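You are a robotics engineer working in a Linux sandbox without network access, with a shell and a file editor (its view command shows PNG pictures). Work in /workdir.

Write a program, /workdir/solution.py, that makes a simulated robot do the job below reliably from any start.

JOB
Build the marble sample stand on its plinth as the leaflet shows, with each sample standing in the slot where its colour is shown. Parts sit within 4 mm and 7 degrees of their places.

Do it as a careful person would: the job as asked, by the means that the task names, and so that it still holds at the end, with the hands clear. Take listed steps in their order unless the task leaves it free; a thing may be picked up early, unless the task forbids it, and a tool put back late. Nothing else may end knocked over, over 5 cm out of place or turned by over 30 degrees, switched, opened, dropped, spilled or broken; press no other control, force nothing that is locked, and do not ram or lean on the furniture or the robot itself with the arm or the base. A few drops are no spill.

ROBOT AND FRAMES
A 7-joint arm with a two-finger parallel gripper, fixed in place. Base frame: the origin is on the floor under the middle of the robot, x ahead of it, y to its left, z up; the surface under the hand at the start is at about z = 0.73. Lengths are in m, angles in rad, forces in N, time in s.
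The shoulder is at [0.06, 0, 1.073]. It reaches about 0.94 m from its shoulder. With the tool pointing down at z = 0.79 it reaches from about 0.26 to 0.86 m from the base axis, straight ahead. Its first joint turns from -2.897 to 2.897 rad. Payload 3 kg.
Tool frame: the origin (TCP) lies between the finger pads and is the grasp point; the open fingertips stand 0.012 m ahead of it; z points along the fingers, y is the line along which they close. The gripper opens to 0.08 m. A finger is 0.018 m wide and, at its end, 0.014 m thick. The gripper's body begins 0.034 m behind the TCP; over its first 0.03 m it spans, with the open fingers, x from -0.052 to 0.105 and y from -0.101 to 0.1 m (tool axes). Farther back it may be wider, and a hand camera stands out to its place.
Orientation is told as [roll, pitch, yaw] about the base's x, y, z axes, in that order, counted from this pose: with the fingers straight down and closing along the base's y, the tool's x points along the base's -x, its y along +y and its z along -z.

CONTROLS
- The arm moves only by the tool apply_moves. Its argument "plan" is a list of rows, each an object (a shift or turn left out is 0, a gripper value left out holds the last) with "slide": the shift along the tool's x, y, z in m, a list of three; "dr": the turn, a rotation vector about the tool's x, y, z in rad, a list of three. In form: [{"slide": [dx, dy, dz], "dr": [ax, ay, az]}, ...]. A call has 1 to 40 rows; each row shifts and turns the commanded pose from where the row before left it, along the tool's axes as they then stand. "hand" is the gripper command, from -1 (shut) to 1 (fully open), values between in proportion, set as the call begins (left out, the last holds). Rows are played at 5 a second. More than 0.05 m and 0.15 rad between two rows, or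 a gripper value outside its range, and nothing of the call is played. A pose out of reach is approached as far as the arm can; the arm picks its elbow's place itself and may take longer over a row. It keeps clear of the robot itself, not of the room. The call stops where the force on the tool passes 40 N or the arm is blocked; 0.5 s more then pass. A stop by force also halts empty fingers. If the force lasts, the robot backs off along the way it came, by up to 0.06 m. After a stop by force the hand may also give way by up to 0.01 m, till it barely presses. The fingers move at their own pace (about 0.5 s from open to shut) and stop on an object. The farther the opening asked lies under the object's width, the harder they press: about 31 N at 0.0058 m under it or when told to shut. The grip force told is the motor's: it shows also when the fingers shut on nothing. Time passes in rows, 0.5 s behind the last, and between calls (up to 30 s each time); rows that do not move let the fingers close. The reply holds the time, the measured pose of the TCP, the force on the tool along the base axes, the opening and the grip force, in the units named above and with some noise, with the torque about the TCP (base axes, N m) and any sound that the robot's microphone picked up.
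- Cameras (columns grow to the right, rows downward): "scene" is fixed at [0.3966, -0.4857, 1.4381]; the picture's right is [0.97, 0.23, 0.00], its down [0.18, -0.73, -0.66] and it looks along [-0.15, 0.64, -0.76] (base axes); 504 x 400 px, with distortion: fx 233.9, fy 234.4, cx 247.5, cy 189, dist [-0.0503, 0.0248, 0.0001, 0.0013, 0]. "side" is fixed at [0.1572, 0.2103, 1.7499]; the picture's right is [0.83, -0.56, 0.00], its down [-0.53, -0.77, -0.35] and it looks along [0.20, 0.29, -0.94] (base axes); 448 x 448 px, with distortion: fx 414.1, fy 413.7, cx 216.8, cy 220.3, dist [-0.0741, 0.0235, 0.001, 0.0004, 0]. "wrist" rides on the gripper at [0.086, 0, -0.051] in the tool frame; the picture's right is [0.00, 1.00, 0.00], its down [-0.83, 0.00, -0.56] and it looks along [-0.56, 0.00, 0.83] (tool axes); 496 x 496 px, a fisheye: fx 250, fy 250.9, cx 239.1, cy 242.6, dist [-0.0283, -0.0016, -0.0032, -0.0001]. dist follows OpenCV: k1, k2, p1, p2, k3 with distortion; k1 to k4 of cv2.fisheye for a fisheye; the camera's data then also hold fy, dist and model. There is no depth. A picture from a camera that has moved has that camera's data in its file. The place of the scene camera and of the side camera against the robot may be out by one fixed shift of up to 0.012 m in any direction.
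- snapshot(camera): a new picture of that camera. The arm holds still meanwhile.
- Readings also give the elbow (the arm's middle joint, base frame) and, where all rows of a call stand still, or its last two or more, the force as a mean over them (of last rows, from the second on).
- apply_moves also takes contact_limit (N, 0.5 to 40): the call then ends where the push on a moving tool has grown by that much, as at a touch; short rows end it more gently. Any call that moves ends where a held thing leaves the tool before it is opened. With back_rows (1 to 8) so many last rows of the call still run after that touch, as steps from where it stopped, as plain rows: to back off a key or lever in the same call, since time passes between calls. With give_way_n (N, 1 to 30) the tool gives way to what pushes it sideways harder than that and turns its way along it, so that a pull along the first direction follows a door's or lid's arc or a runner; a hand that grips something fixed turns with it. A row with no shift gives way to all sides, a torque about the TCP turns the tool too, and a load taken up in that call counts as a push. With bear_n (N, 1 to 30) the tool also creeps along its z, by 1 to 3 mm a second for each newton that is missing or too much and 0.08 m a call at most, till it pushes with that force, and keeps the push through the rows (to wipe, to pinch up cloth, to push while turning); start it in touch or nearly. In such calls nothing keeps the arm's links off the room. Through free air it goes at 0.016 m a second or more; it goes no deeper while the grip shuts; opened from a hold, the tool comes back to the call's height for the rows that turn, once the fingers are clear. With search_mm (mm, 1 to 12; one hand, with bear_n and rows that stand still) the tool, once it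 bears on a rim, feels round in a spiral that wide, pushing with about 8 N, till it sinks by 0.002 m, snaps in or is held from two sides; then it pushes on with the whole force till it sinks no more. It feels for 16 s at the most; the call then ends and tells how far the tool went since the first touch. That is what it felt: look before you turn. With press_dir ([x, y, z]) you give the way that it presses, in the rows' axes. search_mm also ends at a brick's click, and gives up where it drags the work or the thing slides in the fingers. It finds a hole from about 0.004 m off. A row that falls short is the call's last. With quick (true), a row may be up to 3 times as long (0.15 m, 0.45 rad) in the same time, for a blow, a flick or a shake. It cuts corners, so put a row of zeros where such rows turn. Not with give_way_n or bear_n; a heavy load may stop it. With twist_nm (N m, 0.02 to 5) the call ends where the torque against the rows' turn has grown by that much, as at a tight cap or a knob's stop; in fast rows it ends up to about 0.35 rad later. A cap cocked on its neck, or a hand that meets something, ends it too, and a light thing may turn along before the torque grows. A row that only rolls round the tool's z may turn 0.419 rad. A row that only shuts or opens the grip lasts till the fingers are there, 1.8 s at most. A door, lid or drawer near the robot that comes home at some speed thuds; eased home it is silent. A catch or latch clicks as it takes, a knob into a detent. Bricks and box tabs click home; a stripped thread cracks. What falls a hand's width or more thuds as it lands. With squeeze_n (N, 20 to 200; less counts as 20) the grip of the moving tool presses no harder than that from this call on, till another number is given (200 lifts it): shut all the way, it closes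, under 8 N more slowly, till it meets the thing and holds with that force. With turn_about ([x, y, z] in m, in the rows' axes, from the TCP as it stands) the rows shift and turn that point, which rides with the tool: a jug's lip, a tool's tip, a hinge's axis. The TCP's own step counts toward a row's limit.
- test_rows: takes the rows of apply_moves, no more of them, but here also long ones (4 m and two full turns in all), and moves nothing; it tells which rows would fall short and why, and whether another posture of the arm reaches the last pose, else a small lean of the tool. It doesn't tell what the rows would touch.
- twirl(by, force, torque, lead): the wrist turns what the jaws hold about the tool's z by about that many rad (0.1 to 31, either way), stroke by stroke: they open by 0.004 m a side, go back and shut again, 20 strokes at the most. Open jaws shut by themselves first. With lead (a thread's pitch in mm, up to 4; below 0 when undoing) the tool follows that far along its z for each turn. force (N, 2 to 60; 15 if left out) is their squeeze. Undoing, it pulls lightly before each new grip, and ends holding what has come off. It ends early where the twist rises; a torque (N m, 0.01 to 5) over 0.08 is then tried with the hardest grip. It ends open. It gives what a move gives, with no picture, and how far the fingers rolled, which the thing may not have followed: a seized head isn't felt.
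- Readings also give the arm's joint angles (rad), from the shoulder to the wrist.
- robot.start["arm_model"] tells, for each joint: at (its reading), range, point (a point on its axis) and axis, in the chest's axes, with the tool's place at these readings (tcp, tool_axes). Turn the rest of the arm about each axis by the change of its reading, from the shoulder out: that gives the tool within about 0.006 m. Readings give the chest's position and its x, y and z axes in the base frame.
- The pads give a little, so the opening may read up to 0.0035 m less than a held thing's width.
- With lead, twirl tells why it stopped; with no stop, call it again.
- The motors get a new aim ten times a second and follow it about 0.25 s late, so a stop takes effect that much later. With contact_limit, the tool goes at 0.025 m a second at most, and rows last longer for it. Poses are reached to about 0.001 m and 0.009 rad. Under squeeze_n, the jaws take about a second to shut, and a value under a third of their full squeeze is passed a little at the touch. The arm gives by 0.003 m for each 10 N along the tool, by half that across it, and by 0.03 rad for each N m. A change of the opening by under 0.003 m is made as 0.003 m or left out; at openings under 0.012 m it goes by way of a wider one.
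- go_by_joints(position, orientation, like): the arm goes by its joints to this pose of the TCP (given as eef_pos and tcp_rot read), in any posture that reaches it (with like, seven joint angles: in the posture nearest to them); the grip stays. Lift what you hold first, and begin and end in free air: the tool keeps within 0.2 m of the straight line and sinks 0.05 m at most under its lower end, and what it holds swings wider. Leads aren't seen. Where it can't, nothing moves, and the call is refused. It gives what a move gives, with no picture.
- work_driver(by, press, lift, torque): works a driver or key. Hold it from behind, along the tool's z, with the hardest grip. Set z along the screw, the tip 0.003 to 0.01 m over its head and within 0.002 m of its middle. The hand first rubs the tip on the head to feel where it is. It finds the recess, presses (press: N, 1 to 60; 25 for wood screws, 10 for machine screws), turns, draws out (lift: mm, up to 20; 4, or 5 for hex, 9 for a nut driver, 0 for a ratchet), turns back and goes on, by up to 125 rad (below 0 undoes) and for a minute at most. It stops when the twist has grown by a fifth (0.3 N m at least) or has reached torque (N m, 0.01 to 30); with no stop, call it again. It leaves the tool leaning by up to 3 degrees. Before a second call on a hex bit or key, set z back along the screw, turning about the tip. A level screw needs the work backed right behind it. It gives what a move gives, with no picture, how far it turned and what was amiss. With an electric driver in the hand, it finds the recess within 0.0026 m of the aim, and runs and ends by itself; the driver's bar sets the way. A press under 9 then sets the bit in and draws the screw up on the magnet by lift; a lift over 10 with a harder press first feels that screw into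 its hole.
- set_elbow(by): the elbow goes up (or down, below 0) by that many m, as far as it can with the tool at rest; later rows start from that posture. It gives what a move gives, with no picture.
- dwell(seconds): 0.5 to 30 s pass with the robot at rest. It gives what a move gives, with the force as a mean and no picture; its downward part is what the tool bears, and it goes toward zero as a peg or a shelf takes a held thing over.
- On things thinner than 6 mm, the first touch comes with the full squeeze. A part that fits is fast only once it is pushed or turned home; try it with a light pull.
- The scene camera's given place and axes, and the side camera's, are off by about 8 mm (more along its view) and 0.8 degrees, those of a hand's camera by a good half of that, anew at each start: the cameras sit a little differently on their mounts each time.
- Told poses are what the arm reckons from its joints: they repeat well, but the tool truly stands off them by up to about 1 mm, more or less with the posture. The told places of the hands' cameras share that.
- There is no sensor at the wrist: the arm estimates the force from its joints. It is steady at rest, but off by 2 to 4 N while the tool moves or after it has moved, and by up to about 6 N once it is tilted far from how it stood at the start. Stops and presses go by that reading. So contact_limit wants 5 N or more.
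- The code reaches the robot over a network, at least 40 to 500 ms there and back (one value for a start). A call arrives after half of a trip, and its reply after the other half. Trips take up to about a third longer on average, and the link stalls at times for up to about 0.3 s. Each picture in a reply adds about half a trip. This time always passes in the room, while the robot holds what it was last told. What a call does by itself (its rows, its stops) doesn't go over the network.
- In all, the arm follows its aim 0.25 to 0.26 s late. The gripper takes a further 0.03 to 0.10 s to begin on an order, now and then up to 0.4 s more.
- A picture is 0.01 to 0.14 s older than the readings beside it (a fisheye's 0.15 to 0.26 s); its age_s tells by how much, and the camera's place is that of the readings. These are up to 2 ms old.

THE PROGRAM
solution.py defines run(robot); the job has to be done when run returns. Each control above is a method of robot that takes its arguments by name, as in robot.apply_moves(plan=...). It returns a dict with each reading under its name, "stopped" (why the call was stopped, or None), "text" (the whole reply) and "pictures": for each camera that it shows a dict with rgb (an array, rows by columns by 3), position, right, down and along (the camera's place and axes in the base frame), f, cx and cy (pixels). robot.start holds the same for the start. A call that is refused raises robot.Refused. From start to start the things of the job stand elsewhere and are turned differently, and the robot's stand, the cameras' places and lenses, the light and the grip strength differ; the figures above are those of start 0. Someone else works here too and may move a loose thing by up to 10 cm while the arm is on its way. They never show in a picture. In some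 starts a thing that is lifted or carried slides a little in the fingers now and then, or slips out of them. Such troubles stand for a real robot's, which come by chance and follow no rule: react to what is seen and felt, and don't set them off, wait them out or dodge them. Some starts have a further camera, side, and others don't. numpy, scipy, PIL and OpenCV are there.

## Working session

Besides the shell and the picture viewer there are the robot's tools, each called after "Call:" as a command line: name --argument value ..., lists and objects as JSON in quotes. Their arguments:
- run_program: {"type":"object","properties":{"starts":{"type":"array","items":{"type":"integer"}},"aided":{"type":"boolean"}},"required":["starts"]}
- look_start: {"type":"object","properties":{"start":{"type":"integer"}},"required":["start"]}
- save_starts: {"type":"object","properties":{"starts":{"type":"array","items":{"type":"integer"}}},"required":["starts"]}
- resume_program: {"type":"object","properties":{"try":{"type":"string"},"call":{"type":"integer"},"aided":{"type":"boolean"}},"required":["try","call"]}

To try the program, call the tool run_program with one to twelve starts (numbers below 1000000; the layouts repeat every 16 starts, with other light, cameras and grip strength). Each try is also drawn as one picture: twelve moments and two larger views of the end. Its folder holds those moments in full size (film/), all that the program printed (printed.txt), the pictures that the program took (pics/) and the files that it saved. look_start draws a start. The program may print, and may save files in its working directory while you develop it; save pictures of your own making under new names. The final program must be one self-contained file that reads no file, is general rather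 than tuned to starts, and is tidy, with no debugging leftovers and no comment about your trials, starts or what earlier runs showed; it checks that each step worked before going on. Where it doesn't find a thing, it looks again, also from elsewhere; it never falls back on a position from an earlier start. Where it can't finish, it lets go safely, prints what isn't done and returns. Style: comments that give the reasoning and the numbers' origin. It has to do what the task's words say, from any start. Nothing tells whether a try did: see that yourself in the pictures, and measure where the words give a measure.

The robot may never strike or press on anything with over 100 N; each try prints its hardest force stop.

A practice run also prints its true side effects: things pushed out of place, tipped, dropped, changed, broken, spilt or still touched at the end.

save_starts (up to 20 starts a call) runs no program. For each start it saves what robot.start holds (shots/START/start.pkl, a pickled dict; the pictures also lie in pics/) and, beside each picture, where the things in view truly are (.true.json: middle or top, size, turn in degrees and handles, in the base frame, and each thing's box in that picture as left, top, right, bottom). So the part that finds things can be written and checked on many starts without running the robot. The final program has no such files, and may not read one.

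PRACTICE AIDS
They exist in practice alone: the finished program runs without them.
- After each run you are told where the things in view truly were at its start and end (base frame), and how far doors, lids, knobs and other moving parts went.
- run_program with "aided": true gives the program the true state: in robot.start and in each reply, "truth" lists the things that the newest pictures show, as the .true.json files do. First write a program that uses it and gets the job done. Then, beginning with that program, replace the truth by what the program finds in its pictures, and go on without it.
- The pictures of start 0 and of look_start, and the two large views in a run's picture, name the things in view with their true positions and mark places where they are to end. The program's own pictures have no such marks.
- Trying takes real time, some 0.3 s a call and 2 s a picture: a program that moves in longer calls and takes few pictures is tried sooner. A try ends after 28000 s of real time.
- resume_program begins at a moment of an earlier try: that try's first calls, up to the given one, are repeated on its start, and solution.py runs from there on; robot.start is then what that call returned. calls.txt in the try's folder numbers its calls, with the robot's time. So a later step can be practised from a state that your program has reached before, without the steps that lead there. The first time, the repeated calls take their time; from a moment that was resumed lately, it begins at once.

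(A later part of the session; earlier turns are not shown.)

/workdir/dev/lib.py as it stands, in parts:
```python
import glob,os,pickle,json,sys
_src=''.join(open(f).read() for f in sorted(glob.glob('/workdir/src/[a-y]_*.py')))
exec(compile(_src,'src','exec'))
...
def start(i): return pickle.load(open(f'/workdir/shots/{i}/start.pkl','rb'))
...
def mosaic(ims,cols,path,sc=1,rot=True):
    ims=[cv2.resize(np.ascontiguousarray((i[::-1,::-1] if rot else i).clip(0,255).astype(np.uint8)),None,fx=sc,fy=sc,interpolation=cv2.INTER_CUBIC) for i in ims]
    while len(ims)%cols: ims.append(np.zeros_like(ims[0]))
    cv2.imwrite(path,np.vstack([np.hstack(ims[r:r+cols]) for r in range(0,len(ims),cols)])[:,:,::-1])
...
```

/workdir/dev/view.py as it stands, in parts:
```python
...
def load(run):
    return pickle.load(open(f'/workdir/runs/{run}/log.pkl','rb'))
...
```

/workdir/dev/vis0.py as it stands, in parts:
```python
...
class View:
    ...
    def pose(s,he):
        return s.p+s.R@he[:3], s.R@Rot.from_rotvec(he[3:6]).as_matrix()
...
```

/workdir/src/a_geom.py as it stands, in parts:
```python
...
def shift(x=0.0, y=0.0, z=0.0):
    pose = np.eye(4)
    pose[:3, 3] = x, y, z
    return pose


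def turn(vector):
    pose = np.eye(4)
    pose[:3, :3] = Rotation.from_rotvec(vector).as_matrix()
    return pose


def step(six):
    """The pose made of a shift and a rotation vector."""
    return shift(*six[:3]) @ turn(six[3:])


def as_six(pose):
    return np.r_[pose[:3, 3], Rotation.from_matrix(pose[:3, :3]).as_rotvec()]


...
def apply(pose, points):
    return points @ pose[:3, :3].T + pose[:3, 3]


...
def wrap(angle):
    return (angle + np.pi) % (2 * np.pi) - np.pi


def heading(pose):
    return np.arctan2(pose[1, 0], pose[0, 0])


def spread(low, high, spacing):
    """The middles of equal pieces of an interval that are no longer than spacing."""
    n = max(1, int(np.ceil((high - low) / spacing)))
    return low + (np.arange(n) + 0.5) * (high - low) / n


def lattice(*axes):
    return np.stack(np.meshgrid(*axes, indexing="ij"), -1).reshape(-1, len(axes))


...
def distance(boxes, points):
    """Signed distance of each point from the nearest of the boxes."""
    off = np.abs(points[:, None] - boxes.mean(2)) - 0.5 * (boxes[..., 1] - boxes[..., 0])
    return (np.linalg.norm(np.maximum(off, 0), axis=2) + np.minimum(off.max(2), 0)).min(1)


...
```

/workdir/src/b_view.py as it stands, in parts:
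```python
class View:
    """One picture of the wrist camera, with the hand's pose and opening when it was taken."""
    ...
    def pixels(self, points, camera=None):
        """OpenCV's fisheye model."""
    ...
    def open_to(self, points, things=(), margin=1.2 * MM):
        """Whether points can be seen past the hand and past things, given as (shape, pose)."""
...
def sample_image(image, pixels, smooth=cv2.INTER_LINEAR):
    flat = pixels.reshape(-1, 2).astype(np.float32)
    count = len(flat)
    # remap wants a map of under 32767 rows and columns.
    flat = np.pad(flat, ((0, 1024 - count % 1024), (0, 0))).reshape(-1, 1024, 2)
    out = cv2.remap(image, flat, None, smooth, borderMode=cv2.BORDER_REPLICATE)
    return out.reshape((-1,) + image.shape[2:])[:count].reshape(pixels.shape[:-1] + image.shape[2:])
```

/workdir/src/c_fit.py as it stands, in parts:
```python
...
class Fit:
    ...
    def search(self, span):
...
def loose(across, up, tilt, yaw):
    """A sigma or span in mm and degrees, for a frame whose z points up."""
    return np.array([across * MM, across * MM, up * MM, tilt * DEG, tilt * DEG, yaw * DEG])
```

View /tmp/a.png

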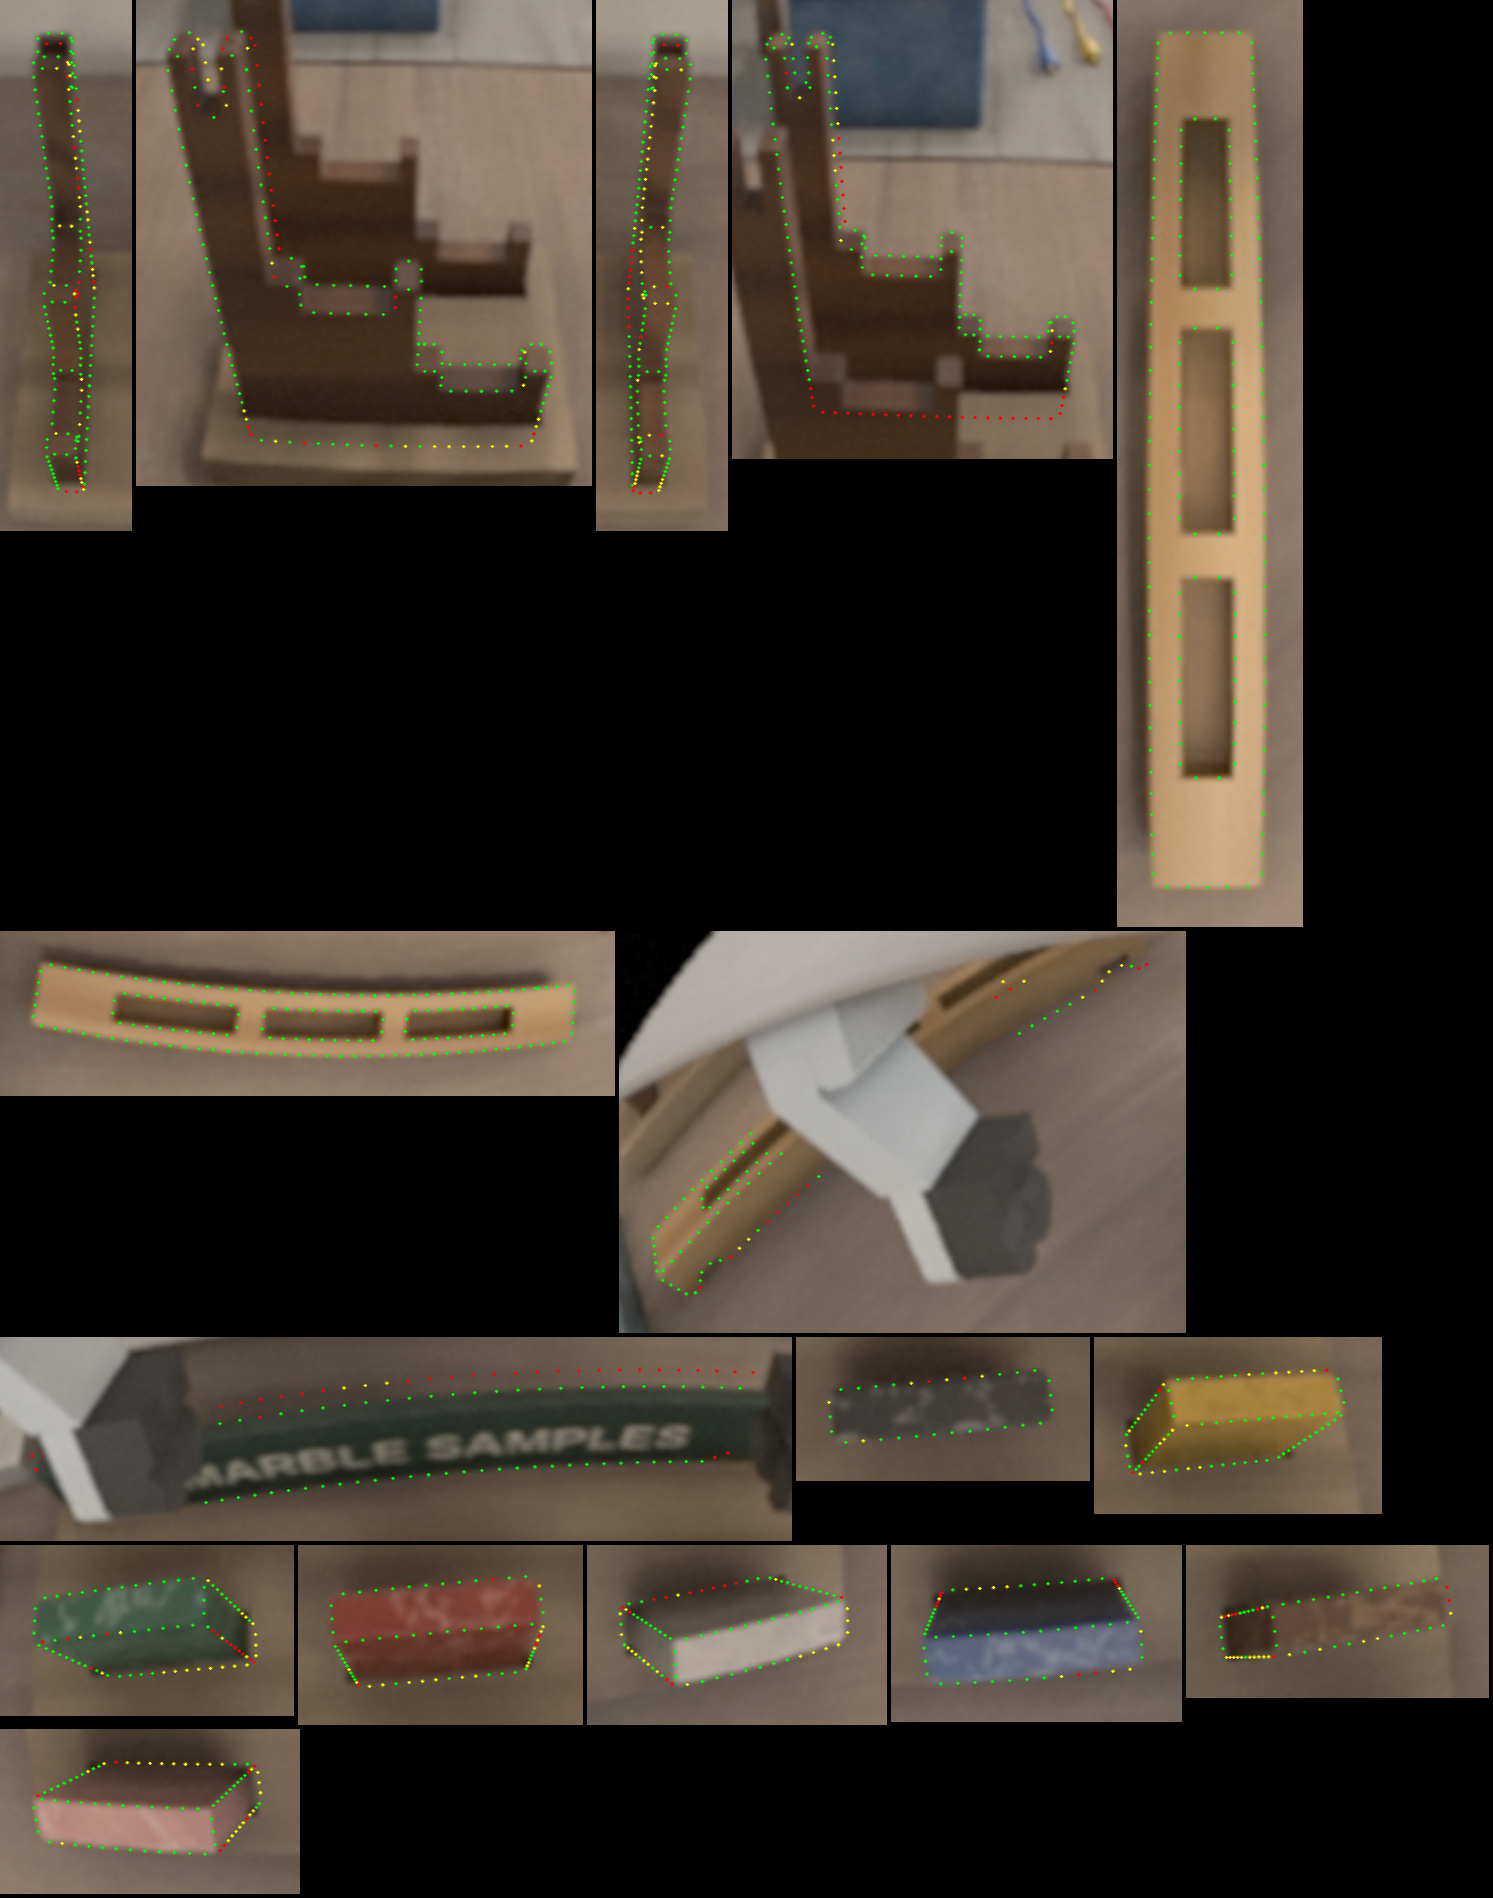

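```bash
cd /workdir; cat > src/d_find.py <<'E'


def tones(rgb):
    """Colour as red and blue against green, and lightness, all as logarithms."""
    logs = np.log(np.asarray(rgb, np.float32) + 8)
    return np.stack([logs[..., 0] - logs[..., 1], logs[..., 2] - logs[..., 1], logs.mean(-1)], -1)


def table_tone(view, middle):
    """The commonest tone of the table within 0.3 m of a point on it."""
    offsets = lattice(spread(-0.3, 0.3, 0.012), spread(-0.3, 0.3, 0.012), [0.0])
    points = middle + offsets[np.linalg.norm(offsets, axis=1) < 0.3]
    points = points[view.open_to(points)]
    if len(points) < 50:
        return np.median(tones(view.rgb)[100:-100, 100:-100].reshape(-1, 3), 0)
    seen = tones(sample_image(view.rgb, view.pixels(points)))
    scaled = seen / (0.03, 0.03, 0.2)
    near = ((scaled[::4, None] - scaled) ** 2).sum(2) < 1
    return np.median(seen[near[near.sum(1).argmax()]], 0)


def like(tone, scatter):
    """A test of how well tones, counted from the table's, match one material (0 to 1)."""
    return lambda seen: 1 / (1 + ((((seen - tone) / scatter) ** 2).sum(-1) / 4) ** 2)


# Tones of the materials against the table in the same picture, which cancels light and colour cast.
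GREEN_STONE = like((-0.26, 0.13, -0.2), (0.04, 0.04, 0.3))
PALE_WOOD = like((0.10, -0.24, 0.05), (0.04, 0.06, 0.25))
DARK_WOOD = like((0.19, -0.16, -0.9), (0.07, 0.07, 0.3))
BARE = like((0.0, -0.04, -0.25), (0.04, 0.07, 0.3))     # the table and the holders, shaded or not


def candidates(views, middle, radius, probes, yaws, count):
    """The best poses on a level for a pattern of colours, as (score, pose), best first.

    Each probe is (points in the thing's frame, test, weight). The pattern is tried every 5 mm
    within radius of middle, whose height it keeps, and at each of the yaws.
    """
    cell = 5 * MM
    half = int(np.ceil(max(np.linalg.norm(p[:, :2], axis=1).max() for p, _, _ in probes) / cell)) + 1
    n = int(radius / cell) + half
    axis = np.arange(-n, n + 1) * cell
    floor = middle + lattice(axis, axis, [0.0])
    layers = []
    for points, test, weight in probes:
        for level in np.unique(points[:, 2]):
            spots = floor + level * Z
            total, sight = np.zeros(len(spots)), np.full(len(spots), 1e-6)
            for view in views:
                share = view.open_to(spots) / ((spots - view.camera[:3, 3]) ** 2).sum(1) ** 2
                total += share * test(tones(sample_image(view.rgb, view.pixels(spots))) - view.table)
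                sight += share
            layers.append(((total / sight).reshape(len(axis), -1).astype(np.float32),
                           points[points[:, 2] == level], weight / len(points)))
    best, best_yaw = np.full((len(axis),) * 2, -np.inf), np.zeros((len(axis),) * 2)
    for yaw in yaws:
        score = 0
        for image, points, weight in layers:
            kernel = np.zeros((2 * half + 1,) * 2, np.float32)
            at = np.rint(apply(turn(Z * yaw), points)[:, :2] / cell).astype(int) + half
            np.add.at(kernel, tuple(at.T), weight)
            score = score + cv2.filter2D(image, -1, kernel, borderType=cv2.BORDER_CONSTANT)
        best_yaw[score > best] = yaw
        best = np.maximum(best, score)
    best, best_yaw = best.ravel(), best_yaw.ravel()
    best[np.linalg.norm(floor - middle, axis=1) > radius] = -np.inf
    found = []
    while len(found) < count and best.max() > 0:
        k = best.argmax()
        found.append((best[k], shift(*floor[k]) @ turn(Z * best_yaw[k])))
        best[np.linalg.norm(floor - floor[k], axis=1) < 0.03] = -np.inf
    return found


def patch(half_x, half_y, z):
    return lattice(spread(-half_x, half_x, 5), spread(-half_y, half_y, 5), [z]) * MM


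def ring(half_x, half_y, z, gap=12):
    points = patch(half_x + gap + 10, half_y + gap + 10, z)
    return points[(np.abs(points[:, :2]) > np.array([half_x + gap, half_y + gap]) * MM).any(1)]


def repeated(points, poses):
    return np.vstack([apply(pose, points) for pose in poses]).round(4)


PLINTH_LOOK = [(patch(120, 83, 0), GREEN_STONE, 1), (ring(125, 88, -22), GREEN_STONE, -1)]
RAIL_LOOK = [(patch(118, 12, 0), PALE_WOOD, 1), (ring(120, 14, -12), PALE_WOOD, -1)]
_cheek_inside = lattice([0], spread(-56, 56, 8), [30, 60, 90, 120, 160]) * MM
CHEEKS_LOOK = [(repeated(_cheek_inside[distance(CHEEK.solids, _cheek_inside) < -2 * MM], CHEEKS_HELD),
                DARK_WOOD, 1), (patch(55, 10, 0) - 85 * MM * Y, DARK_WOOD, -0.5),
               (patch(15, 20, 0) - 45 * MM * Y, DARK_WOOD, -0.3)]
# A full rack: nine spots that are not bare wood, with bare lanes between and round them.
RACK_LOOK = [(repeated(patch(20, 3, 47), SAMPLES_HELD), lambda seen: 1 - BARE(seen), 1),
             (repeated(patch(115, 2, 35), [HEADER_HELD]), lambda seen: 1 - BARE(seen), 0.3),
             (repeated(patch(5, 70, 35), [shift(x * MM, -30 * MM, -12 * MM) for x in (-41, 41, -121, 121)]),
              lambda seen: 1 - BARE(seen), -1.3)]
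E
cat > /tmp/t2.py <<'E'
exec(open('/workdir/dev/lib.py').read())
import time
for i in range(16):
    s=start(i); v=View(s['pictures']['wrist'],.08,np.eye(4)); t=time.time()
    mid=np.r_[s['eef_pos'][:2],.73]
    v.table=table_tone(v,mid+[.1,0,0])
    c=candidates([v],mid+.022*Z,.6,PLINTH_LOOK,np.arange(0,180,6)*DEG,3)
    out=[]
    for sc,P in c[:1]:
        for flip in (0,np.pi):
            P0=P@turn(Z*flip)
            f=Fit([v],[(PLINTH,P0)],P0,loose(20,8,1,5),span=loose(20,0,0,6))
            out.append((round(f.support,2),round(f.count),f.pose[:3,3].round(3).tolist(),round(heading(f.pose)/DEG,1)))
    print(i,[round(float(x[0]),2) for x in c],out,round(time.time()-t,1))
L=pickle.load(open('/workdir/runs/003_start9/log.pkl','rb'))
he=step(np.load('/workdir/dev/he9.npy'))
V=[View(r['pictures']['wrist'],.08,he) for t,r in L]
mid=np.array([.648,0,.73])
for v in V: v.table=table_tone(v,mid)
for nm,look,z,yaws in(('rail',RAIL_LOOK,.024,np.arange(0,180,4)),('cheeks',CHEEKS_LOOK,.024,np.arange(0,360,6)),('rack',RACK_LOOK,.018,np.arange(0,360,5))):
    t=time.time()
    c=candidates([V[0]],mid+z*Z,.6,look,yaws*DEG,5)
    print(nm,[(round(float(s),2),P[:2,3].round(3).tolist(),round(heading(P)/DEG)) for s,P in c],time.time()-t)
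E
python /tmp/t2.py 2>&1 | sed 's/np.float64//g'
```

```text
0 [0.77, 0.62, 0.62] [((0.67), 139, [0.416, 0.564, 0.758], (135.1)), ((0.92), 141, [0.416, 0.564, 0.758], (-44.9))] 0.7
1 [0.72, 0.61, 0.58] [((0.7), 108, [0.652, -0.096, 0.75], (90.1)), ((0.92), 103, [0.652, -0.097, 0.749], (-90.0))] 0.6
2 [0.75, 0.61, 0.57] [((0.65), 146, [0.638, -0.046, 0.755], (90.0)), ((0.9), 147, [0.638, -0.046, 0.754], (-90.0))] 0.6
3 [0.77, 0.72, 0.56] [((0.66), 135, [0.534, 0.46, 0.744], (135.5)), ((0.88), 134, [0.535, 0.46, 0.744], (-44.5))] 0.6
4 [0.81, 0.63, 0.63] [((0.64), 183, [0.651, 0.003, 0.744], (90.5)), ((0.88), 185, [0.652, 0.003, 0.743], (-89.7))] 0.6
5 [0.68, 0.51, 0.51] [((0.64), 162, [0.647, 0.004, 0.746], (90.3)), ((0.89), 164, [0.647, 0.004, 0.746], (-89.7))] 0.6
6 [0.81, 0.65, 0.62] [((0.67), 161, [0.529, 0.46, 0.754], (135.3)), ((0.92), 163, [0.528, 0.46, 0.754], (-44.7))] 0.6
7 [0.77, 0.67, 0.58] [((0.69), 122, [0.481, 0.493, 0.758], (135.0)), ((0.91), 121, [0.481, 0.493, 0.758], (-45.0))] 0.6
8 [0.8, 0.65, 0.61] [((0.69), 154, [0.599, 0.464, 0.751], (135.2)), ((0.91), 156, [0.599, 0.464, 0.751], (-44.8))] 0.6
9 [0.86, 0.68, 0.65] [((0.62), 172, [0.64, -0.002, 0.751], (90.2)), ((0.87), 174, [0.64, -0.002, 0.751], (-89.8))] 0.6
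10 [0.68, 0.56, 0.54] [((0.66), 171, [0.565, 0.423, 0.753], (135.2)), ((0.91), 173, [0.565, 0.423, 0.754], (-44.9))] 0.6
11 [0.77, 0.63, 0.62] [((0.67), 185, [0.643, 0.098, 0.756], (90.1)), ((0.91), 188, [0.642, 0.098, 0.756], (-89.9))] 0.6
12 [0.83, 0.63, 0.61] [((0.66), 153, [0.42, 0.557, 0.743], (134.8)), ((0.91), 154, [0.42, 0.557, 0.743], (-45.2))] 0.6
13 [0.73, 0.63, 0.61] [((0.67), 113, [0.645, -0.104, 0.743], (90.4)), ((0.88), 111, [0.644, -0.103, 0.744], (-89.6))] 0.6
14 [0.71, 0.63, 0.58] [((0.69), 119, [0.524, 0.45, 0.758], (135.0)), ((0.92), 119, [0.524, 0.45, 0.758], (-45.1))] 0.6
15 [0.78, 0.61, 0.58] [((0.64), 137, [0.418, 0.565, 0.75], (134.9)), ((0.88), 137, [0.418, 0.565, 0.75], (-45.1))] 0.6
rail [(0.63, [0.623, -0.275], 80), (0.62, [0.393, -0.285], 136), (0.51, [0.628, -0.245], 80), (0.49, [0.418, -0.31], 136), (0.49, [0.368, -0.26], 136)] 1.0545203685760498
cheeks [(0.37, [0.763, -0.2], 60), (0.32, [0.813, -0.215], 90), (0.29, [0.803, -0.18], 42), (0.28, [0.733, -0.18], -126), (0.26, [0.613, 0.2], -6)] 3.512655258178711
rack [(1.01, [0.608, 0.315], -85), (0.94, [0.608, 0.4], -90), (0.86, [0.663, 0.32], -85), (0.81, [0.608, 0.485], -90), (0.78, [0.548, 0.31], 95)] 1.3397884368896484
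```

```bash
cd /workdir; cat > src/e_arm.py <<'E'


class Trouble(Exception):
    """A step did not go as planned."""


SHOULDER = np.array([0.06, 0.0, 1.073])
STILL = {"slide": [0.0, 0.0, 0.0]}


def tool_at(x=0.0, y=0.0, z=0.0, yaw=0.0, tilt=0.0, lean=0.0):
    """A tool pose in a part's frame (mm, degrees). With no yaw the camera is at the part's front.

    Tilt is about the line along which the fingers close, and lowers the camera; lean is across it.
    """
    return (shift(x * MM, y * MM, z * MM) @ turn(Z * (90 + yaw) * DEG) @ turn(X * lean * DEG)
            @ turn(-Y * tilt * DEG) @ DOWN)


def looking_at(x, y, z, away, yaw=0.0, slant=20.0):
    """The tool pose that shows a point of a part's frame from `away` mm, `slant` off the vertical.

    With the tool upright, the part of the picture that the hand leaves free is centred at 20 degrees.
    """
    pose = tool_at(yaw=yaw, tilt=slant - 20)
    ray = apply(turn(Z * yaw * DEG) @ turn(X * slant * DEG), -Z)
    return shift(*(np.array([x, y, z]) - away * ray) * MM - apply(pose, MOUNT[:3, 3])) @ pose


def wrist(pose):
    """How far the wrist is from the shoulder, and the last joint's angle, for a pose of the tool.

    By the arm's model the wrist lies 0.21 m behind the TCP and 0.088 m off the tool's axis.
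    """
    to_shoulder = apply(inv(pose), SHOULDER) + 0.21 * Z
    angle = np.arctan2(-to_shoulder[1], to_shoulder[0])
    return (np.hypot(np.hypot(*to_shoulder[:2]) - 0.088, to_shoulder[2]),
            wrap(angle + np.pi / 4) - np.pi / 4)


def reachable(pose, reach=0.70):
    """The stretched arm gives 0.719 m; the last joint turns from -3.65 to 2.08 rad."""
    stretch, angle = wrist(pose)
    return (0.24 < stretch < reach and -3.5 < angle < 1.95
            and np.linalg.norm(pose[:2, 3] - SHOULDER[:2]) > 0.24)


def between(a, b, spacing=0.045, swing=0.13):
    """Poses from a to b in a straight line, turning the way round that the last joint allows."""
    def split(pose):
        x, y, z, w = Rotation.from_matrix((pose @ DOWN)[:3, :3]).as_quat()
        bearing = np.arctan2(*(pose[1::-1, 3] - SHOULDER[1::-1])) + np.pi / 4
        yaw = bearing + wrap(2 * np.arctan2(z, w) - bearing)
        return np.r_[pose[:3, 3], as_six(turn(-Z * yaw) @ pose @ DOWN)[3:], yaw]

    first, change = split(a), split(b) - split(a)
    count = int(np.ceil(max(np.linalg.norm(change[:3]) / spacing,
                            (np.linalg.norm(change[3:6]) + abs(change[6])) / swing, 1e-6)))
    sevens = first + change * np.linspace(0, 1, count + 1)[1:, None]
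    return [shift(*s[:3]) @ turn(Z * s[6]) @ turn(s[3:6]) @ DOWN for s in sevens]


class Arm:
    """Moves the tool to poses in the base frame and takes pictures with the wrist camera."""

    def __init__(self, robot):
        self.robot = robot
        self.mount_error = np.eye(4)
        # The told places of tool and camera disagree by up to 1 mm, though they are one body.
        # All is measured with the camera, so the tool's pose is counted from the camera's.
        self.to_camera = np.eye(4)
        self.take(robot.start)
        self.aim, self.landings = self.reading, 0

    def take(self, reply):
        turned = np.eye(4)
        turned[:3, :3] = Rotation.from_euler("xyz", reply["tcp_rot"]).as_matrix()
        self.reading = shift(*reply["eef_pos"]) @ turned @ DOWN
        self.width, self.force = reply["grip_width"], np.array(reply["ft_force"])
        self.stopped = reply["stopped"]

    @property
    def pose(self):
        return self.reading @ self.to_camera

    def look(self, picture=None):
        picture = picture or self.robot.snapshot(camera="wrist")["pictures"]["wrist"]
        view = View(picture, self.width, self.mount_error)
        self.to_camera = inv(self.reading) @ view.hand
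        return view

    def play(self, poses, rest=0, **options):
        """Runs through poses, one a row, and then rests for some rows. False if it was stopped."""
        rows, begin = [], self.aim
        for pose in poses:
            pose = pose @ inv(self.to_camera)
            six = as_six(inv(self.aim) @ pose)
            rows.append({"slide": six[:3].tolist(), "dr": six[3:].tolist()})
            self.aim = pose
        rows += [STILL] * rest
        for first in range(0, len(rows), 40):
            self.take(self.robot.apply_moves(plan=rows[first:first + 40], **options))
            if self.stopped:
                break
        # Rows add to the commanded pose, which is never told. After a long way or a stop, the
        # reading is the best guess of it; over short ways the readings' scatter is averaged out.
        far = np.linalg.norm(as_six(inv(begin) @ self.aim) * [1, 1, 1, 0.2, 0.2, 0.2]) > 0.03
        self.landings = 0 if far or self.stopped else min(self.landings + 1, 2)
        self.miss = as_six(inv(self.aim) @ self.reading)
        self.aim = self.aim @ step(self.miss / (self.landings + 1))
        return not self.stopped

    def line(self, targets, **pace):
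        poses = [self.aim @ self.to_camera]
        for target in targets:
            # The arm follows 0.25 s late, so a pause at each corner keeps it from being cut.
            poses += [poses[-1]] * (len(poses) > 1) + between(poses[-1], target, **pace)
        return poses[1:]

    def go(self, *targets, rest=2, spacing=0.045, **options):
        """Goes through free air."""
        if not self.play(self.line(targets, spacing=spacing), rest, **options):
            raise Trouble(f"the arm was stopped on its way ({self.stopped})")
        if np.linalg.norm(self.miss[:3]) > 6 * MM or np.linalg.norm(self.miss[3:]) > 3 * DEG:
            raise Trouble("the arm fell short of its aim")

    def settle(self, target):
        """Goes to a pose close by. Joints at rest stick, so all are set moving by a small detour."""
        detour = shift(2 * MM, 2 * MM, 5 * MM) @ target @ turn(np.full(3, 0.015))
        if not self.play(self.line([detour, target]), 4):
            raise Trouble(f"the arm was stopped on its way ({self.stopped})")

    def feel(self, *legs, limit=7.0):
        """Creeps through (pose, metres a row) legs until something is touched. True if it was."""
        poses = [self.aim @ self.to_camera]
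        for target, spacing in legs:
            poses += between(poses[-1], target, spacing, 10 * spacing)
        return not self.play(poses[1:], contact_limit=limit)

    def open(self, width):
        self.play([], 1, hand=float(np.clip(width / 0.04 - 1, -1, 1)))
E
cat > dev/harness.py <<'E'


# ---- dev harness (never in the final file)
import pickle as _pickle, time as _time, traceback as _tb
_run = run
class _Spy:
    def __init__(s, robot):
        s._r = robot; s.start = robot.start; s.Refused = robot.Refused; s.log = [('start', {}, robot.start)]
    def __getattr__(s, name):
        f = getattr(s._r, name)
        def call(**k):
            r = f(**k)
            q = dict(r)
            if q.get('pictures'):
                q['pictures'] = {c: dict(p, rgb=cv2.imencode('.png', np.asarray(p['rgb'], np.uint8))[1]) for c, p in q['pictures'].items()}
            s.log.append((name, k, q))
            return r
        return call
_notes = []
def note(*a):
    _notes.append('[%d] ' % (len(_spy.log) - 1) + ' '.join(str(np.round(x, 2).tolist()) if isinstance(x, (np.ndarray, float)) else str(x) for x in a))
def six(p):
    s = as_six(p); return np.r_[s[:3] / MM, s[3:] / DEG].round(2)
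def run(robot):
    global _spy
    _spy = _Spy(robot); del _notes[:]
    t = _time.process_time()
    try:
        _run(_spy)
    except Exception:
        note(_tb.format_exc()); print(_tb.format_exc()[-600:])
    finally:
        note('cpu', _time.process_time() - t)
        _pickle.dump(_spy.log, open('log.pkl', 'wb'))
        open('notes.txt', 'w').write('\n'.join(_notes) + '\n')
E
cat > build.py <<'E'
"""python build.py dev [extra.py] | final"""
import glob,sys,re
src=''.join(open(f).read() for f in sorted(glob.glob('/workdir/src/[a-y]_*.py')))
if sys.argv[1]=='dev':
    for f in sys.argv[2:]: src+='\n'+open(f).read()
    src+=open('/workdir/dev/harness.py').read()
else:
    src=re.sub(r'(?m)^ *note\(.*\n','',src)
    assert 'note(' not in src
compile(src,'solution.py','exec')
open('/workdir/solution.py','w').write(src)
print(len(src.splitlines()),'lines')
E
cat >> dev/lib.py <<'E'
def note(*a): print(' '.join(str(np.round(x, 2).tolist()) if isinstance(x, (np.ndarray, float)) else str(x) for x in a))
def rundir(n): return glob.glob('/workdir/runs/%03d_*'%n)[0]
def runlog(n):
    L=pickle.load(open(rundir(n)+'/log.pkl','rb'))
    for name,k,r in L[1:]:
        for p in (r.get('pictures') or {}).values(): p['rgb']=cv2.imdecode(p['rgb'],1)
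    return L
def runviews(n,he=np.eye(4)):
    out={};w=.08
    for i,(name,k,r) in enumerate(runlog(n)):
        w=r.get('grip_width',w)
        if 'wrist' in (r.get('pictures') or {}): out[i]=View(r['pictures']['wrist'],w,he)
    return out
def runstart(n): return int(re.search(r'start(\d+)',rundir(n)).group(1))
import re
E
cat > dev/x_survey.py <<'E'
def run(robot):
    arm=Arm(robot); v=arm.look(robot.start['pictures']['wrist'])
    mid=np.r_[arm.pose[:2,3],.73]; v.table=table_tone(v,mid+[.1,0,0])
    P=candidates([v],mid+.022*Z,.6,PLINTH_LOOK,np.arange(0,180,6)*DEG,3)[0][1]
    fs=[Fit([v],[(PLINTH,Q)],Q,loose(20,8,.1,5),span=loose(20,0,0,6)) for Q in (P,P@turn(Z*np.pi))]
    P=max(fs,key=lambda f:f.support).pose; P=shift(*P[:2,3],.752)@turn(Z*heading(P))
    for a in ((0,0,0,440,0,28),(-280,30,0,440,10,28),(280,-40,0,440,-20,28),
              (0,0,0,300,-75,15),(0,0,0,280,-30,40),(0,0,0,260,0,5),(0,0,0,280,30,40),(0,0,0,300,75,15)):
        T=P@looking_at(*a); note(a,T[:3,3]*1000,np.array(wrist(T)),reachable(T))
        arm.go(T,rest=4); note('miss',arm.miss/loose(1,1,1,1)); arm.look()
    r=robot.test_rows(plan=[{'slide':[-.5,0,0]}]); note(r)
E
python build.py dev dev/x_survey.py
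python - <<'E'
exec(open('/workdir/dev/lib.py').read())
for x,y,h in((.648,0,-90),(.6,.458,-45)):
  P=shift(x,y,.752)@turn(Z*h*DEG)
  for a in ((0,0,0,440,0,28),(-280,30,0,440,10,28),(280,-40,0,440,-20,28),(0,0,0,300,-75,15),(0,0,0,280,-30,40),(0,0,0,260,0,5),(0,0,0,280,30,40),(0,0,0,300,75,15)):
    T=P@looking_at(*a); note(a,looking_at(*a)[:3,3]*1000,T[:3,3]*1000,np.array(wrist(T)),reachable(T))
E
```

```text
676 lines
(0, 0, 0, 440, 0, 28) [0.5, -114.09, 349.89] [533.91, -0.5, 1101.89] [0.42, -0.0] True
(-280, 30, 0, 440, 10, 28) [-259.7, -82.27, 349.89] [565.73, 259.7, 1101.89] [0.51, 0.3] True
(280, -40, 0, 440, -20, 28) [241.45, -147.38, 349.89] [500.62, -241.45, 1101.89] [0.45, -0.15] True
(0, 0, 0, 300, -75, 15) [3.77, 0.49, 231.36] [648.49, -3.77, 983.36] [0.52, 1.29] True
(0, 0, 0, 280, -30, 40) [-40.32, -70.83, 195.96] [577.17, 40.32, 947.96] [0.38, 0.69] True
(0, 0, 0, 260, 0, 5) [0.5, 47.38, 187.34] [695.38, -0.5, 939.34] [0.61, -0.0] True
(0, 0, 0, 280, 30, 40) [41.18, -70.33, 195.96] [577.67, -41.18, 947.96] [0.38, -0.69] True
(0, 0, 0, 300, 75, 15) [-3.51, 1.46, 231.36] [649.46, 3.51, 983.36] [0.52, -1.29] True
(0, 0, 0, 440, 0, 28) [0.5, -114.09, 349.89] [519.68, 376.97, 1101.89] [0.53, -0.1] True
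(-280, 30, 0, 440, 10, 28) [-259.7, -82.27, 349.89] [358.19, 583.46, 1101.89] [0.58, 0.14] True
(280, -40, 0, 440, -20, 28) [241.45, -147.38, 349.89] [666.51, 183.05, 1101.89] [0.56, -0.14] True
(0, 0, 0, 300, -75, 15) [3.77, 0.49, 231.36] [603.02, 455.68, 983.36] [0.64, 1.21] True
(0, 0, 0, 280, -30, 40) [-40.32, -70.83, 195.96] [521.4, 436.42, 947.96] [0.49, 0.56] True
(0, 0, 0, 260, 0, 5) [0.5, 47.38, 187.34] [633.85, 491.15, 939.34] [0.73, -0.08] False
(0, 0, 0, 280, 30, 40) [41.18, -70.33, 195.96] [579.39, 379.15, 947.96] [0.51, -0.76] True
(0, 0, 0, 300, 75, 15) [-3.51, 1.46, 231.36] [598.55, 461.52, 983.36] [0.64, -1.38] True
```

```bash
cd /workdir; sed -i 's/(0,0,0,260,0,5)/(0,-60,0,260,0,8)/' dev/x_survey.py; python build.py dev dev/x_survey.py
```

```text
676 lines
```

Call:
run_program --starts '[16,19,31,24]' --aided true

```text
start 16: the program ran to its end; ended at 28 s after 17 calls; force stops 0; side effects: none; picture: runs/007_start16/film.png
truly, at the start (base frame, m): stepped cheek middle [0.668, 0.485, 0.823], turned -49.0 degrees; stepped cheek middle [0.712, 0.436, 0.823], turned -49.0 degrees; slotted rail middle [0.465, 0.214, 0.742], turned -176.0 degrees; slotted rail middle [0.603, 0.313, 0.742], turned -61.0 degrees; header sign middle [0.233, 0.802, 0.759], turned -54.0 degrees; black marble sample middle [0.141, 0.734, 0.761], turned -54.0 degrees; yellow marble sample middle [0.234, 0.701, 0.761], turned -54.0 degrees; green marble sample middle [0.136, 0.833, 0.761], turned -54.0 degrees; red marble sample middle [0.185, 0.767, 0.761], turned -54.0 degrees; white marble sample middle [0.145, 0.635, 0.761], turned -54.0 degrees; blue marble sample middle [0.096, 0.701, 0.761], turned -54.0 degrees; brown marble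 sample middle [0.189, 0.668, 0.761], turned -54.0 degrees; pink marble sample middle [0.048, 0.767, 0.761], turned -54.0 degrees; grey marble sample middle [0.092, 0.8, 0.761], turned -54.0 degrees; stand plinth middle [0.423, 0.564, 0.741], turned -45.0 degrees
truly, at the end (base frame, m): stepped cheek middle [0.668, 0.485, 0.823], turned -49.0 degrees; stepped cheek middle [0.712, 0.436, 0.823], turned -49.0 degrees; slotted rail middle [0.465, 0.214, 0.742], turned -176.0 degrees; slotted rail middle [0.603, 0.313, 0.742], turned -61.0 degrees; header sign middle [0.233, 0.802, 0.759], turned -54.0 degrees; black marble sample middle [0.141, 0.734, 0.761], turned -54.0 degrees; yellow marble sample middle [0.234, 0.701, 0.761], turned -54.0 degrees; green marble sample middle [0.136, 0.833, 0.761], turned -54.0 degrees; red marble sample middle [0.185, 0.767, 0.761], turned -54.0 degrees; white marble sample middle [0.145, 0.635, 0.761], turned -54.0 degrees; blue marble sample middle [0.096, 0.701, 0.761], turned -54.0 degrees; brown marble sample middle [0.189, 0.668, 0.761], turned -54.0 degrees; pink marble sample middle [0.048, 0.767, 0.761], turned -54.0 degrees; grey marble sample middle [0.092, 0.8, 0.761], turned -54.0 degrees; stand plinth middle [0.423, 0.564, 0.741], turned -45.0 degrees; leaflet middle [0.421, 0.901, 0.863], turned -35.0 degrees

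start 19: the program ran to its end; ended at 30 s after 17 calls; force stops 0; side effects: none; picture: runs/007_start19/film.png
truly, at the start (base frame, m): stepped cheek middle [0.762, 0.419, 0.823], turned -52.0 degrees; stepped cheek middle [0.803, 0.368, 0.823], turned -52.0 degrees; slotted rail middle [0.513, 0.164, 0.742], turned 134.0 degrees; slotted rail middle [0.709, 0.221, 0.742], turned -59.0 degrees; header sign middle [0.404, 0.745, 0.759], turned -48.0 degrees; black marble sample middle [0.319, 0.667, 0.761], turned -48.0 degrees; yellow marble sample middle [0.415, 0.644, 0.761], turned -48.0 degrees; green marble sample middle [0.305, 0.765, 0.761], turned -48.0 degrees; red marble sample middle [0.36, 0.704, 0.761], turned -48.0 degrees; white marble sample middle [0.334, 0.57, 0.761], turned -48.0 degrees; blue marble sample middle [0.279, 0.63, 0.761], turned -48.0 degrees; brown marble sample middle [0.375, 0.607, 0.761], turned -48.0 degrees; pink marble sample middle [0.224, 0.691, 0.761], turned -48.0 degrees; grey marble sample middle [0.264, 0.728, 0.761], turned -48.0 degrees
truly, at the end (base frame, m): stepped cheek middle [0.762, 0.419, 0.823], turned -52.0 degrees; stepped cheek middle [0.803, 0.368, 0.823], turned -52.0 degrees; slotted rail middle [0.513, 0.164, 0.742], turned 134.0 degrees; slotted rail middle [0.709, 0.221, 0.742], turned -59.0 degrees; header sign middle [0.404, 0.745, 0.759], turned -48.0 degrees; black marble sample middle [0.319, 0.667, 0.761], turned -48.0 degrees; yellow marble sample middle [0.415, 0.644, 0.761], turned -48.0 degrees; green marble sample middle [0.305, 0.765, 0.761], turned -48.0 degrees; red marble sample middle [0.36, 0.704, 0.761], turned -48.0 degrees; white marble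 sample middle [0.334, 0.57, 0.761], turned -48.0 degrees; blue marble sample middle [0.279, 0.63, 0.761], turned -48.0 degrees; brown marble sample middle [0.375, 0.607, 0.761], turned -48.0 degrees; pink marble sample middle [0.224, 0.691, 0.761], turned -48.0 degrees; grey marble sample middle [0.264, 0.728, 0.761], turned -48.0 degrees; stand plinth middle [0.529, 0.458, 0.741], turned -45.0 degrees; cheek holder middle [0.782, 0.393, 0.742], turned -52.0 degrees

start 31: the program ran to its end; ended at 31 s after 17 calls; force stops 0; side effects: none; picture: runs/007_start31/film.png
truly, at the start (base frame, m): stepped cheek middle [0.615, 0.441, 0.823], turned -54.0 degrees; stepped cheek middle [0.654, 0.387, 0.823], turned -54.0 degrees; slotted rail middle [0.6, 0.284, 0.742], turned -48.0 degrees; slotted rail middle [0.444, 0.306, 0.742], turned 155.0 degrees; header sign middle [0.27, 0.831, 0.759], turned -37.0 degrees; black marble sample middle [0.201, 0.739, 0.761], turned -37.0 degrees; yellow marble sample middle [0.299, 0.733, 0.761], turned -37.0 degrees; green marble sample middle [0.169, 0.833, 0.761], turned -37.0 degrees; red marble sample middle [0.234, 0.783, 0.761], turned -37.0 degrees; white marble sample middle [0.233, 0.646, 0.761], turned -37.0 degrees; blue marble sample middle [0.167, 0.696, 0.761], turned -37.0 degrees; brown marble sample middle [0.266, 0.69, 0.761], turned -37.0 degrees; pink marble sample middle [0.102, 0.745, 0.761], turned -37.0 degrees; grey marble sample middle [0.135, 0.789, 0.761], turned -37.0 degrees; stand plinth middle [0.423, 0.564, 0.741], turned -45.0 degrees; cheek holder middle [0.634, 0.414, 0.742], turned -54.0 degrees
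truly, at the end (base frame, m): stepped cheek middle [0.615, 0.441, 0.823], turned -54.0 degrees; stepped cheek middle [0.654, 0.387, 0.823], turned -54.0 degrees; slotted rail middle [0.6, 0.284, 0.742], turned -48.0 degrees; slotted rail middle [0.444, 0.306, 0.742], turned 155.0 degrees; header sign middle [0.27, 0.831, 0.759], turned -37.0 degrees; black marble sample middle [0.201, 0.739, 0.761], turned -37.0 degrees; yellow marble sample middle [0.299, 0.733, 0.761], turned -37.0 degrees; green marble sample middle [0.169, 0.833, 0.761], turned -37.0 degrees; red marble sample middle [0.234, 0.783, 0.761], turned -37.0 degrees; white marble sample middle [0.233, 0.646, 0.761], turned -37.0 degrees; blue marble sample middle [0.167, 0.696, 0.761], turned -37.0 degrees; brown marble sample middle [0.266, 0.69, 0.761], turned -37.0 degrees; pink marble sample middle [0.102, 0.745, 0.761], turned -37.0 degrees; grey marble sample middle [0.135, 0.789, 0.761], turned -37.0 degrees; stand plinth middle [0.423, 0.564, 0.741], turned -45.0 degrees; cheek holder middle [0.634, 0.414, 0.742], turned -54.0 degrees

start 24: the program ran to its end; ended at 34 s after 17 calls; force stops 0; side effects: none; picture: runs/007_start24/film.png
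truly, at the start (base frame, m): stepped cheek middle [0.812, 0.38, 0.823], turned -48.0 degrees; stepped cheek middle [0.856, 0.331, 0.823], turned -48.0 degrees; slotted rail middle [0.62, 0.171, 0.742], turned 141.0 degrees; slotted rail middle [0.754, 0.202, 0.742], turned -36.0 degrees; header sign middle [0.412, 0.669, 0.759], turned -48.0 degrees; black marble sample middle [0.327, 0.591, 0.761], turned -48.0 degrees; yellow marble sample middle [0.423, 0.568, 0.761], turned -48.0 degrees; green marble sample middle [0.312, 0.689, 0.761], turned -48.0 degrees; red marble sample middle [0.367, 0.628, 0.761], turned -48.0 degrees; white marble sample middle [0.342, 0.493, 0.761], turned -48.0 degrees; blue marble sample middle [0.286, 0.554, 0.761], turned -48.0 degrees; brown marble sample middle [0.382, 0.531, 0.761], turned -48.0 degrees; pink marble sample middle [0.231, 0.614, 0.761], turned -48.0 degrees; grey marble sample middle [0.271, 0.652, 0.761], turned -48.0 degrees
truly, at the end (base frame, m): stepped cheek middle [0.812, 0.38, 0.823], turned -48.0 degrees; stepped cheek middle [0.856, 0.331, 0.823], turned -48.0 degrees; slotted rail middle [0.62, 0.171, 0.742], turned 141.0 degrees; slotted rail middle [0.754, 0.202, 0.742], turned -36.0 degrees; header sign middle [0.412, 0.669, 0.759], turned -48.0 degrees; black marble sample middle [0.327, 0.591, 0.761], turned -48.0 degrees; yellow marble sample middle [0.423, 0.568, 0.761], turned -48.0 degrees; green marble sample middle [0.312, 0.689, 0.761], turned -48.0 degrees; red marble sample middle [0.367, 0.628, 0.761], turned -48.0 degrees; white marble sample middle [0.342, 0.493, 0.761], turned -48.0 degrees; blue marble sample middle [0.286, 0.554, 0.761], turned -48.0 degrees; brown marble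 sample middle [0.382, 0.531, 0.761], turned -48.0 degrees; pink marble sample middle [0.231, 0.614, 0.761], turned -48.0 degrees; grey marble sample middle [0.271, 0.652, 0.761], turned -48.0 degrees; stand plinth middle [0.6, 0.458, 0.741], turned -45.0 degrees; leaflet middle [0.65, 0.765, 0.863], turned -53.0 degrees
```

```bash
cd /workdir; sed -i "s#^def rundir(n):.*#def rundir(n): return glob.glob('/workdir/runs/%03d_start%s'%(int(str(n).split('_')[0]),(str(n).split('_')+['*'])[1]))[0]#" dev/lib.py; cat runs/007_start16/notes.txt | cut -c1-600; cat > /tmp/m.py <<'E'
exec(open('/workdir/dev/lib.py').read())
ims=[]
for n in ('7_16','7_19','7_31'):
    V=list(runviews(n).values()); ims+=[v.rgb for v in V[1:4]]
mosaic(ims,3,'/tmp/a.png')
L=runlog('7_19'); print([t for r in L for t in (r[2].get('truth') or []) if 'leaf' in t['name']][:1])
print(sorted({t['name'] for r in L for t in (r[2].get('truth') or [])}))
E
python /tmp/m.py
```

```text
[0] (0, 0, 0, 440, 0, 28) [341.78, 482.26, 1101.89] [0.5, 0.25] True
[1] miss [0.71, 0.09, -0.56, -0.1, -0.04, -0.18]
[2] (-280, 30, 0, 440, 10, 28) [179.17, 687.86, 1101.89] [0.63, 0.44] True
[3] miss [-0.67, -0.68, 1.65, 0.21, 0.26, 0.26]
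[4] (280, -40, 0, 440, -20, 28) [489.67, 289.15, 1101.89] [0.46, 0.15] True
[5] miss [-1.49, 0.13, 0.54, -0.27, -0.02, 0.01]
[6] (0, 0, 0, 300, -75, 15) [424.69, 561.42, 983.36] [0.6, 1.5] True
[7] miss [0.66, 0.16, 1.09, -0.1, -0.1, -0.1]
[8] (0, 0, 0, 280, -30, 40) [343.18, 541.72, 947.96] [0.48, 0.91] True
[9] miss [-0.1, -0.31, -0.41, 0.23, 0.03, -0.05]
[10] (0, -60, 0, 260, 0, 8) [406.2, 547.38, 941.56] [0.61, 0.21] True
[11] miss [-0.19, -0.55, 0.55, 0.04, 0.15, -0.01]
[12] (0, 0, 0, 280, 30, 40) [401.48, 484.76, 947.96] [0.45, -0.41] True
[13] miss [-0.09, 0.1, -0.28, 0.05, 0.02, -0.01]
[14] (0, 0, 0, 300, 75, 15) [420.19, 567.23, 983.36] [0.61, -1.09] True
[15] miss [0.15, 0.28, 0.2, 0.11, -0.55, -0.05]
[17] {'stopped': None, 'text': 'would fall short: row 1 (row 1: the arm is stretched; short by 0.291 m and 0.0 rad; no clear posture reaches the last pose from here)', 'would fall short': 'row 1 (row 1: the arm is stretched; short by 0.291 m and 0.0 rad; no clear posture reaches the last pose from here)', 'truth': [{'name': 'stepped cheek', 'centre': [0.668, 0.485, 0.823], 'size': [0.012, 0.112, 0.174], 'yaw': -49.0, 'tilt': 0, 'foot_top_z': [0.736, 0.91]}, {'name': 'stepped cheek', 'centre': [0.712, 0.436, 0.823], 'size': [0.012, 0.112, 0.174], 'yaw': -49.0, 'tilt': 0, 'foot_top_z': [0.736, 0
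[17] cpu 0.56
[{'name': 'leaflet', 'centre': [0.511, 0.851, 0.863], 'size': [0.42, 0.193, 0.265], 'yaw': -47.0, 'tilt': 0, 'foot_top_z': [0.73, 0.995]}]
['black marble sample', 'blue marble sample', 'brown marble sample', 'cheek holder', 'green marble sample', 'grey marble sample', 'header sign', 'leaflet', 'pink marble sample', 'red marble sample', 'sample holder', 'slotted rail', 'stand plinth', 'stepped cheek', 'white marble sample', 'yellow marble sample']
```

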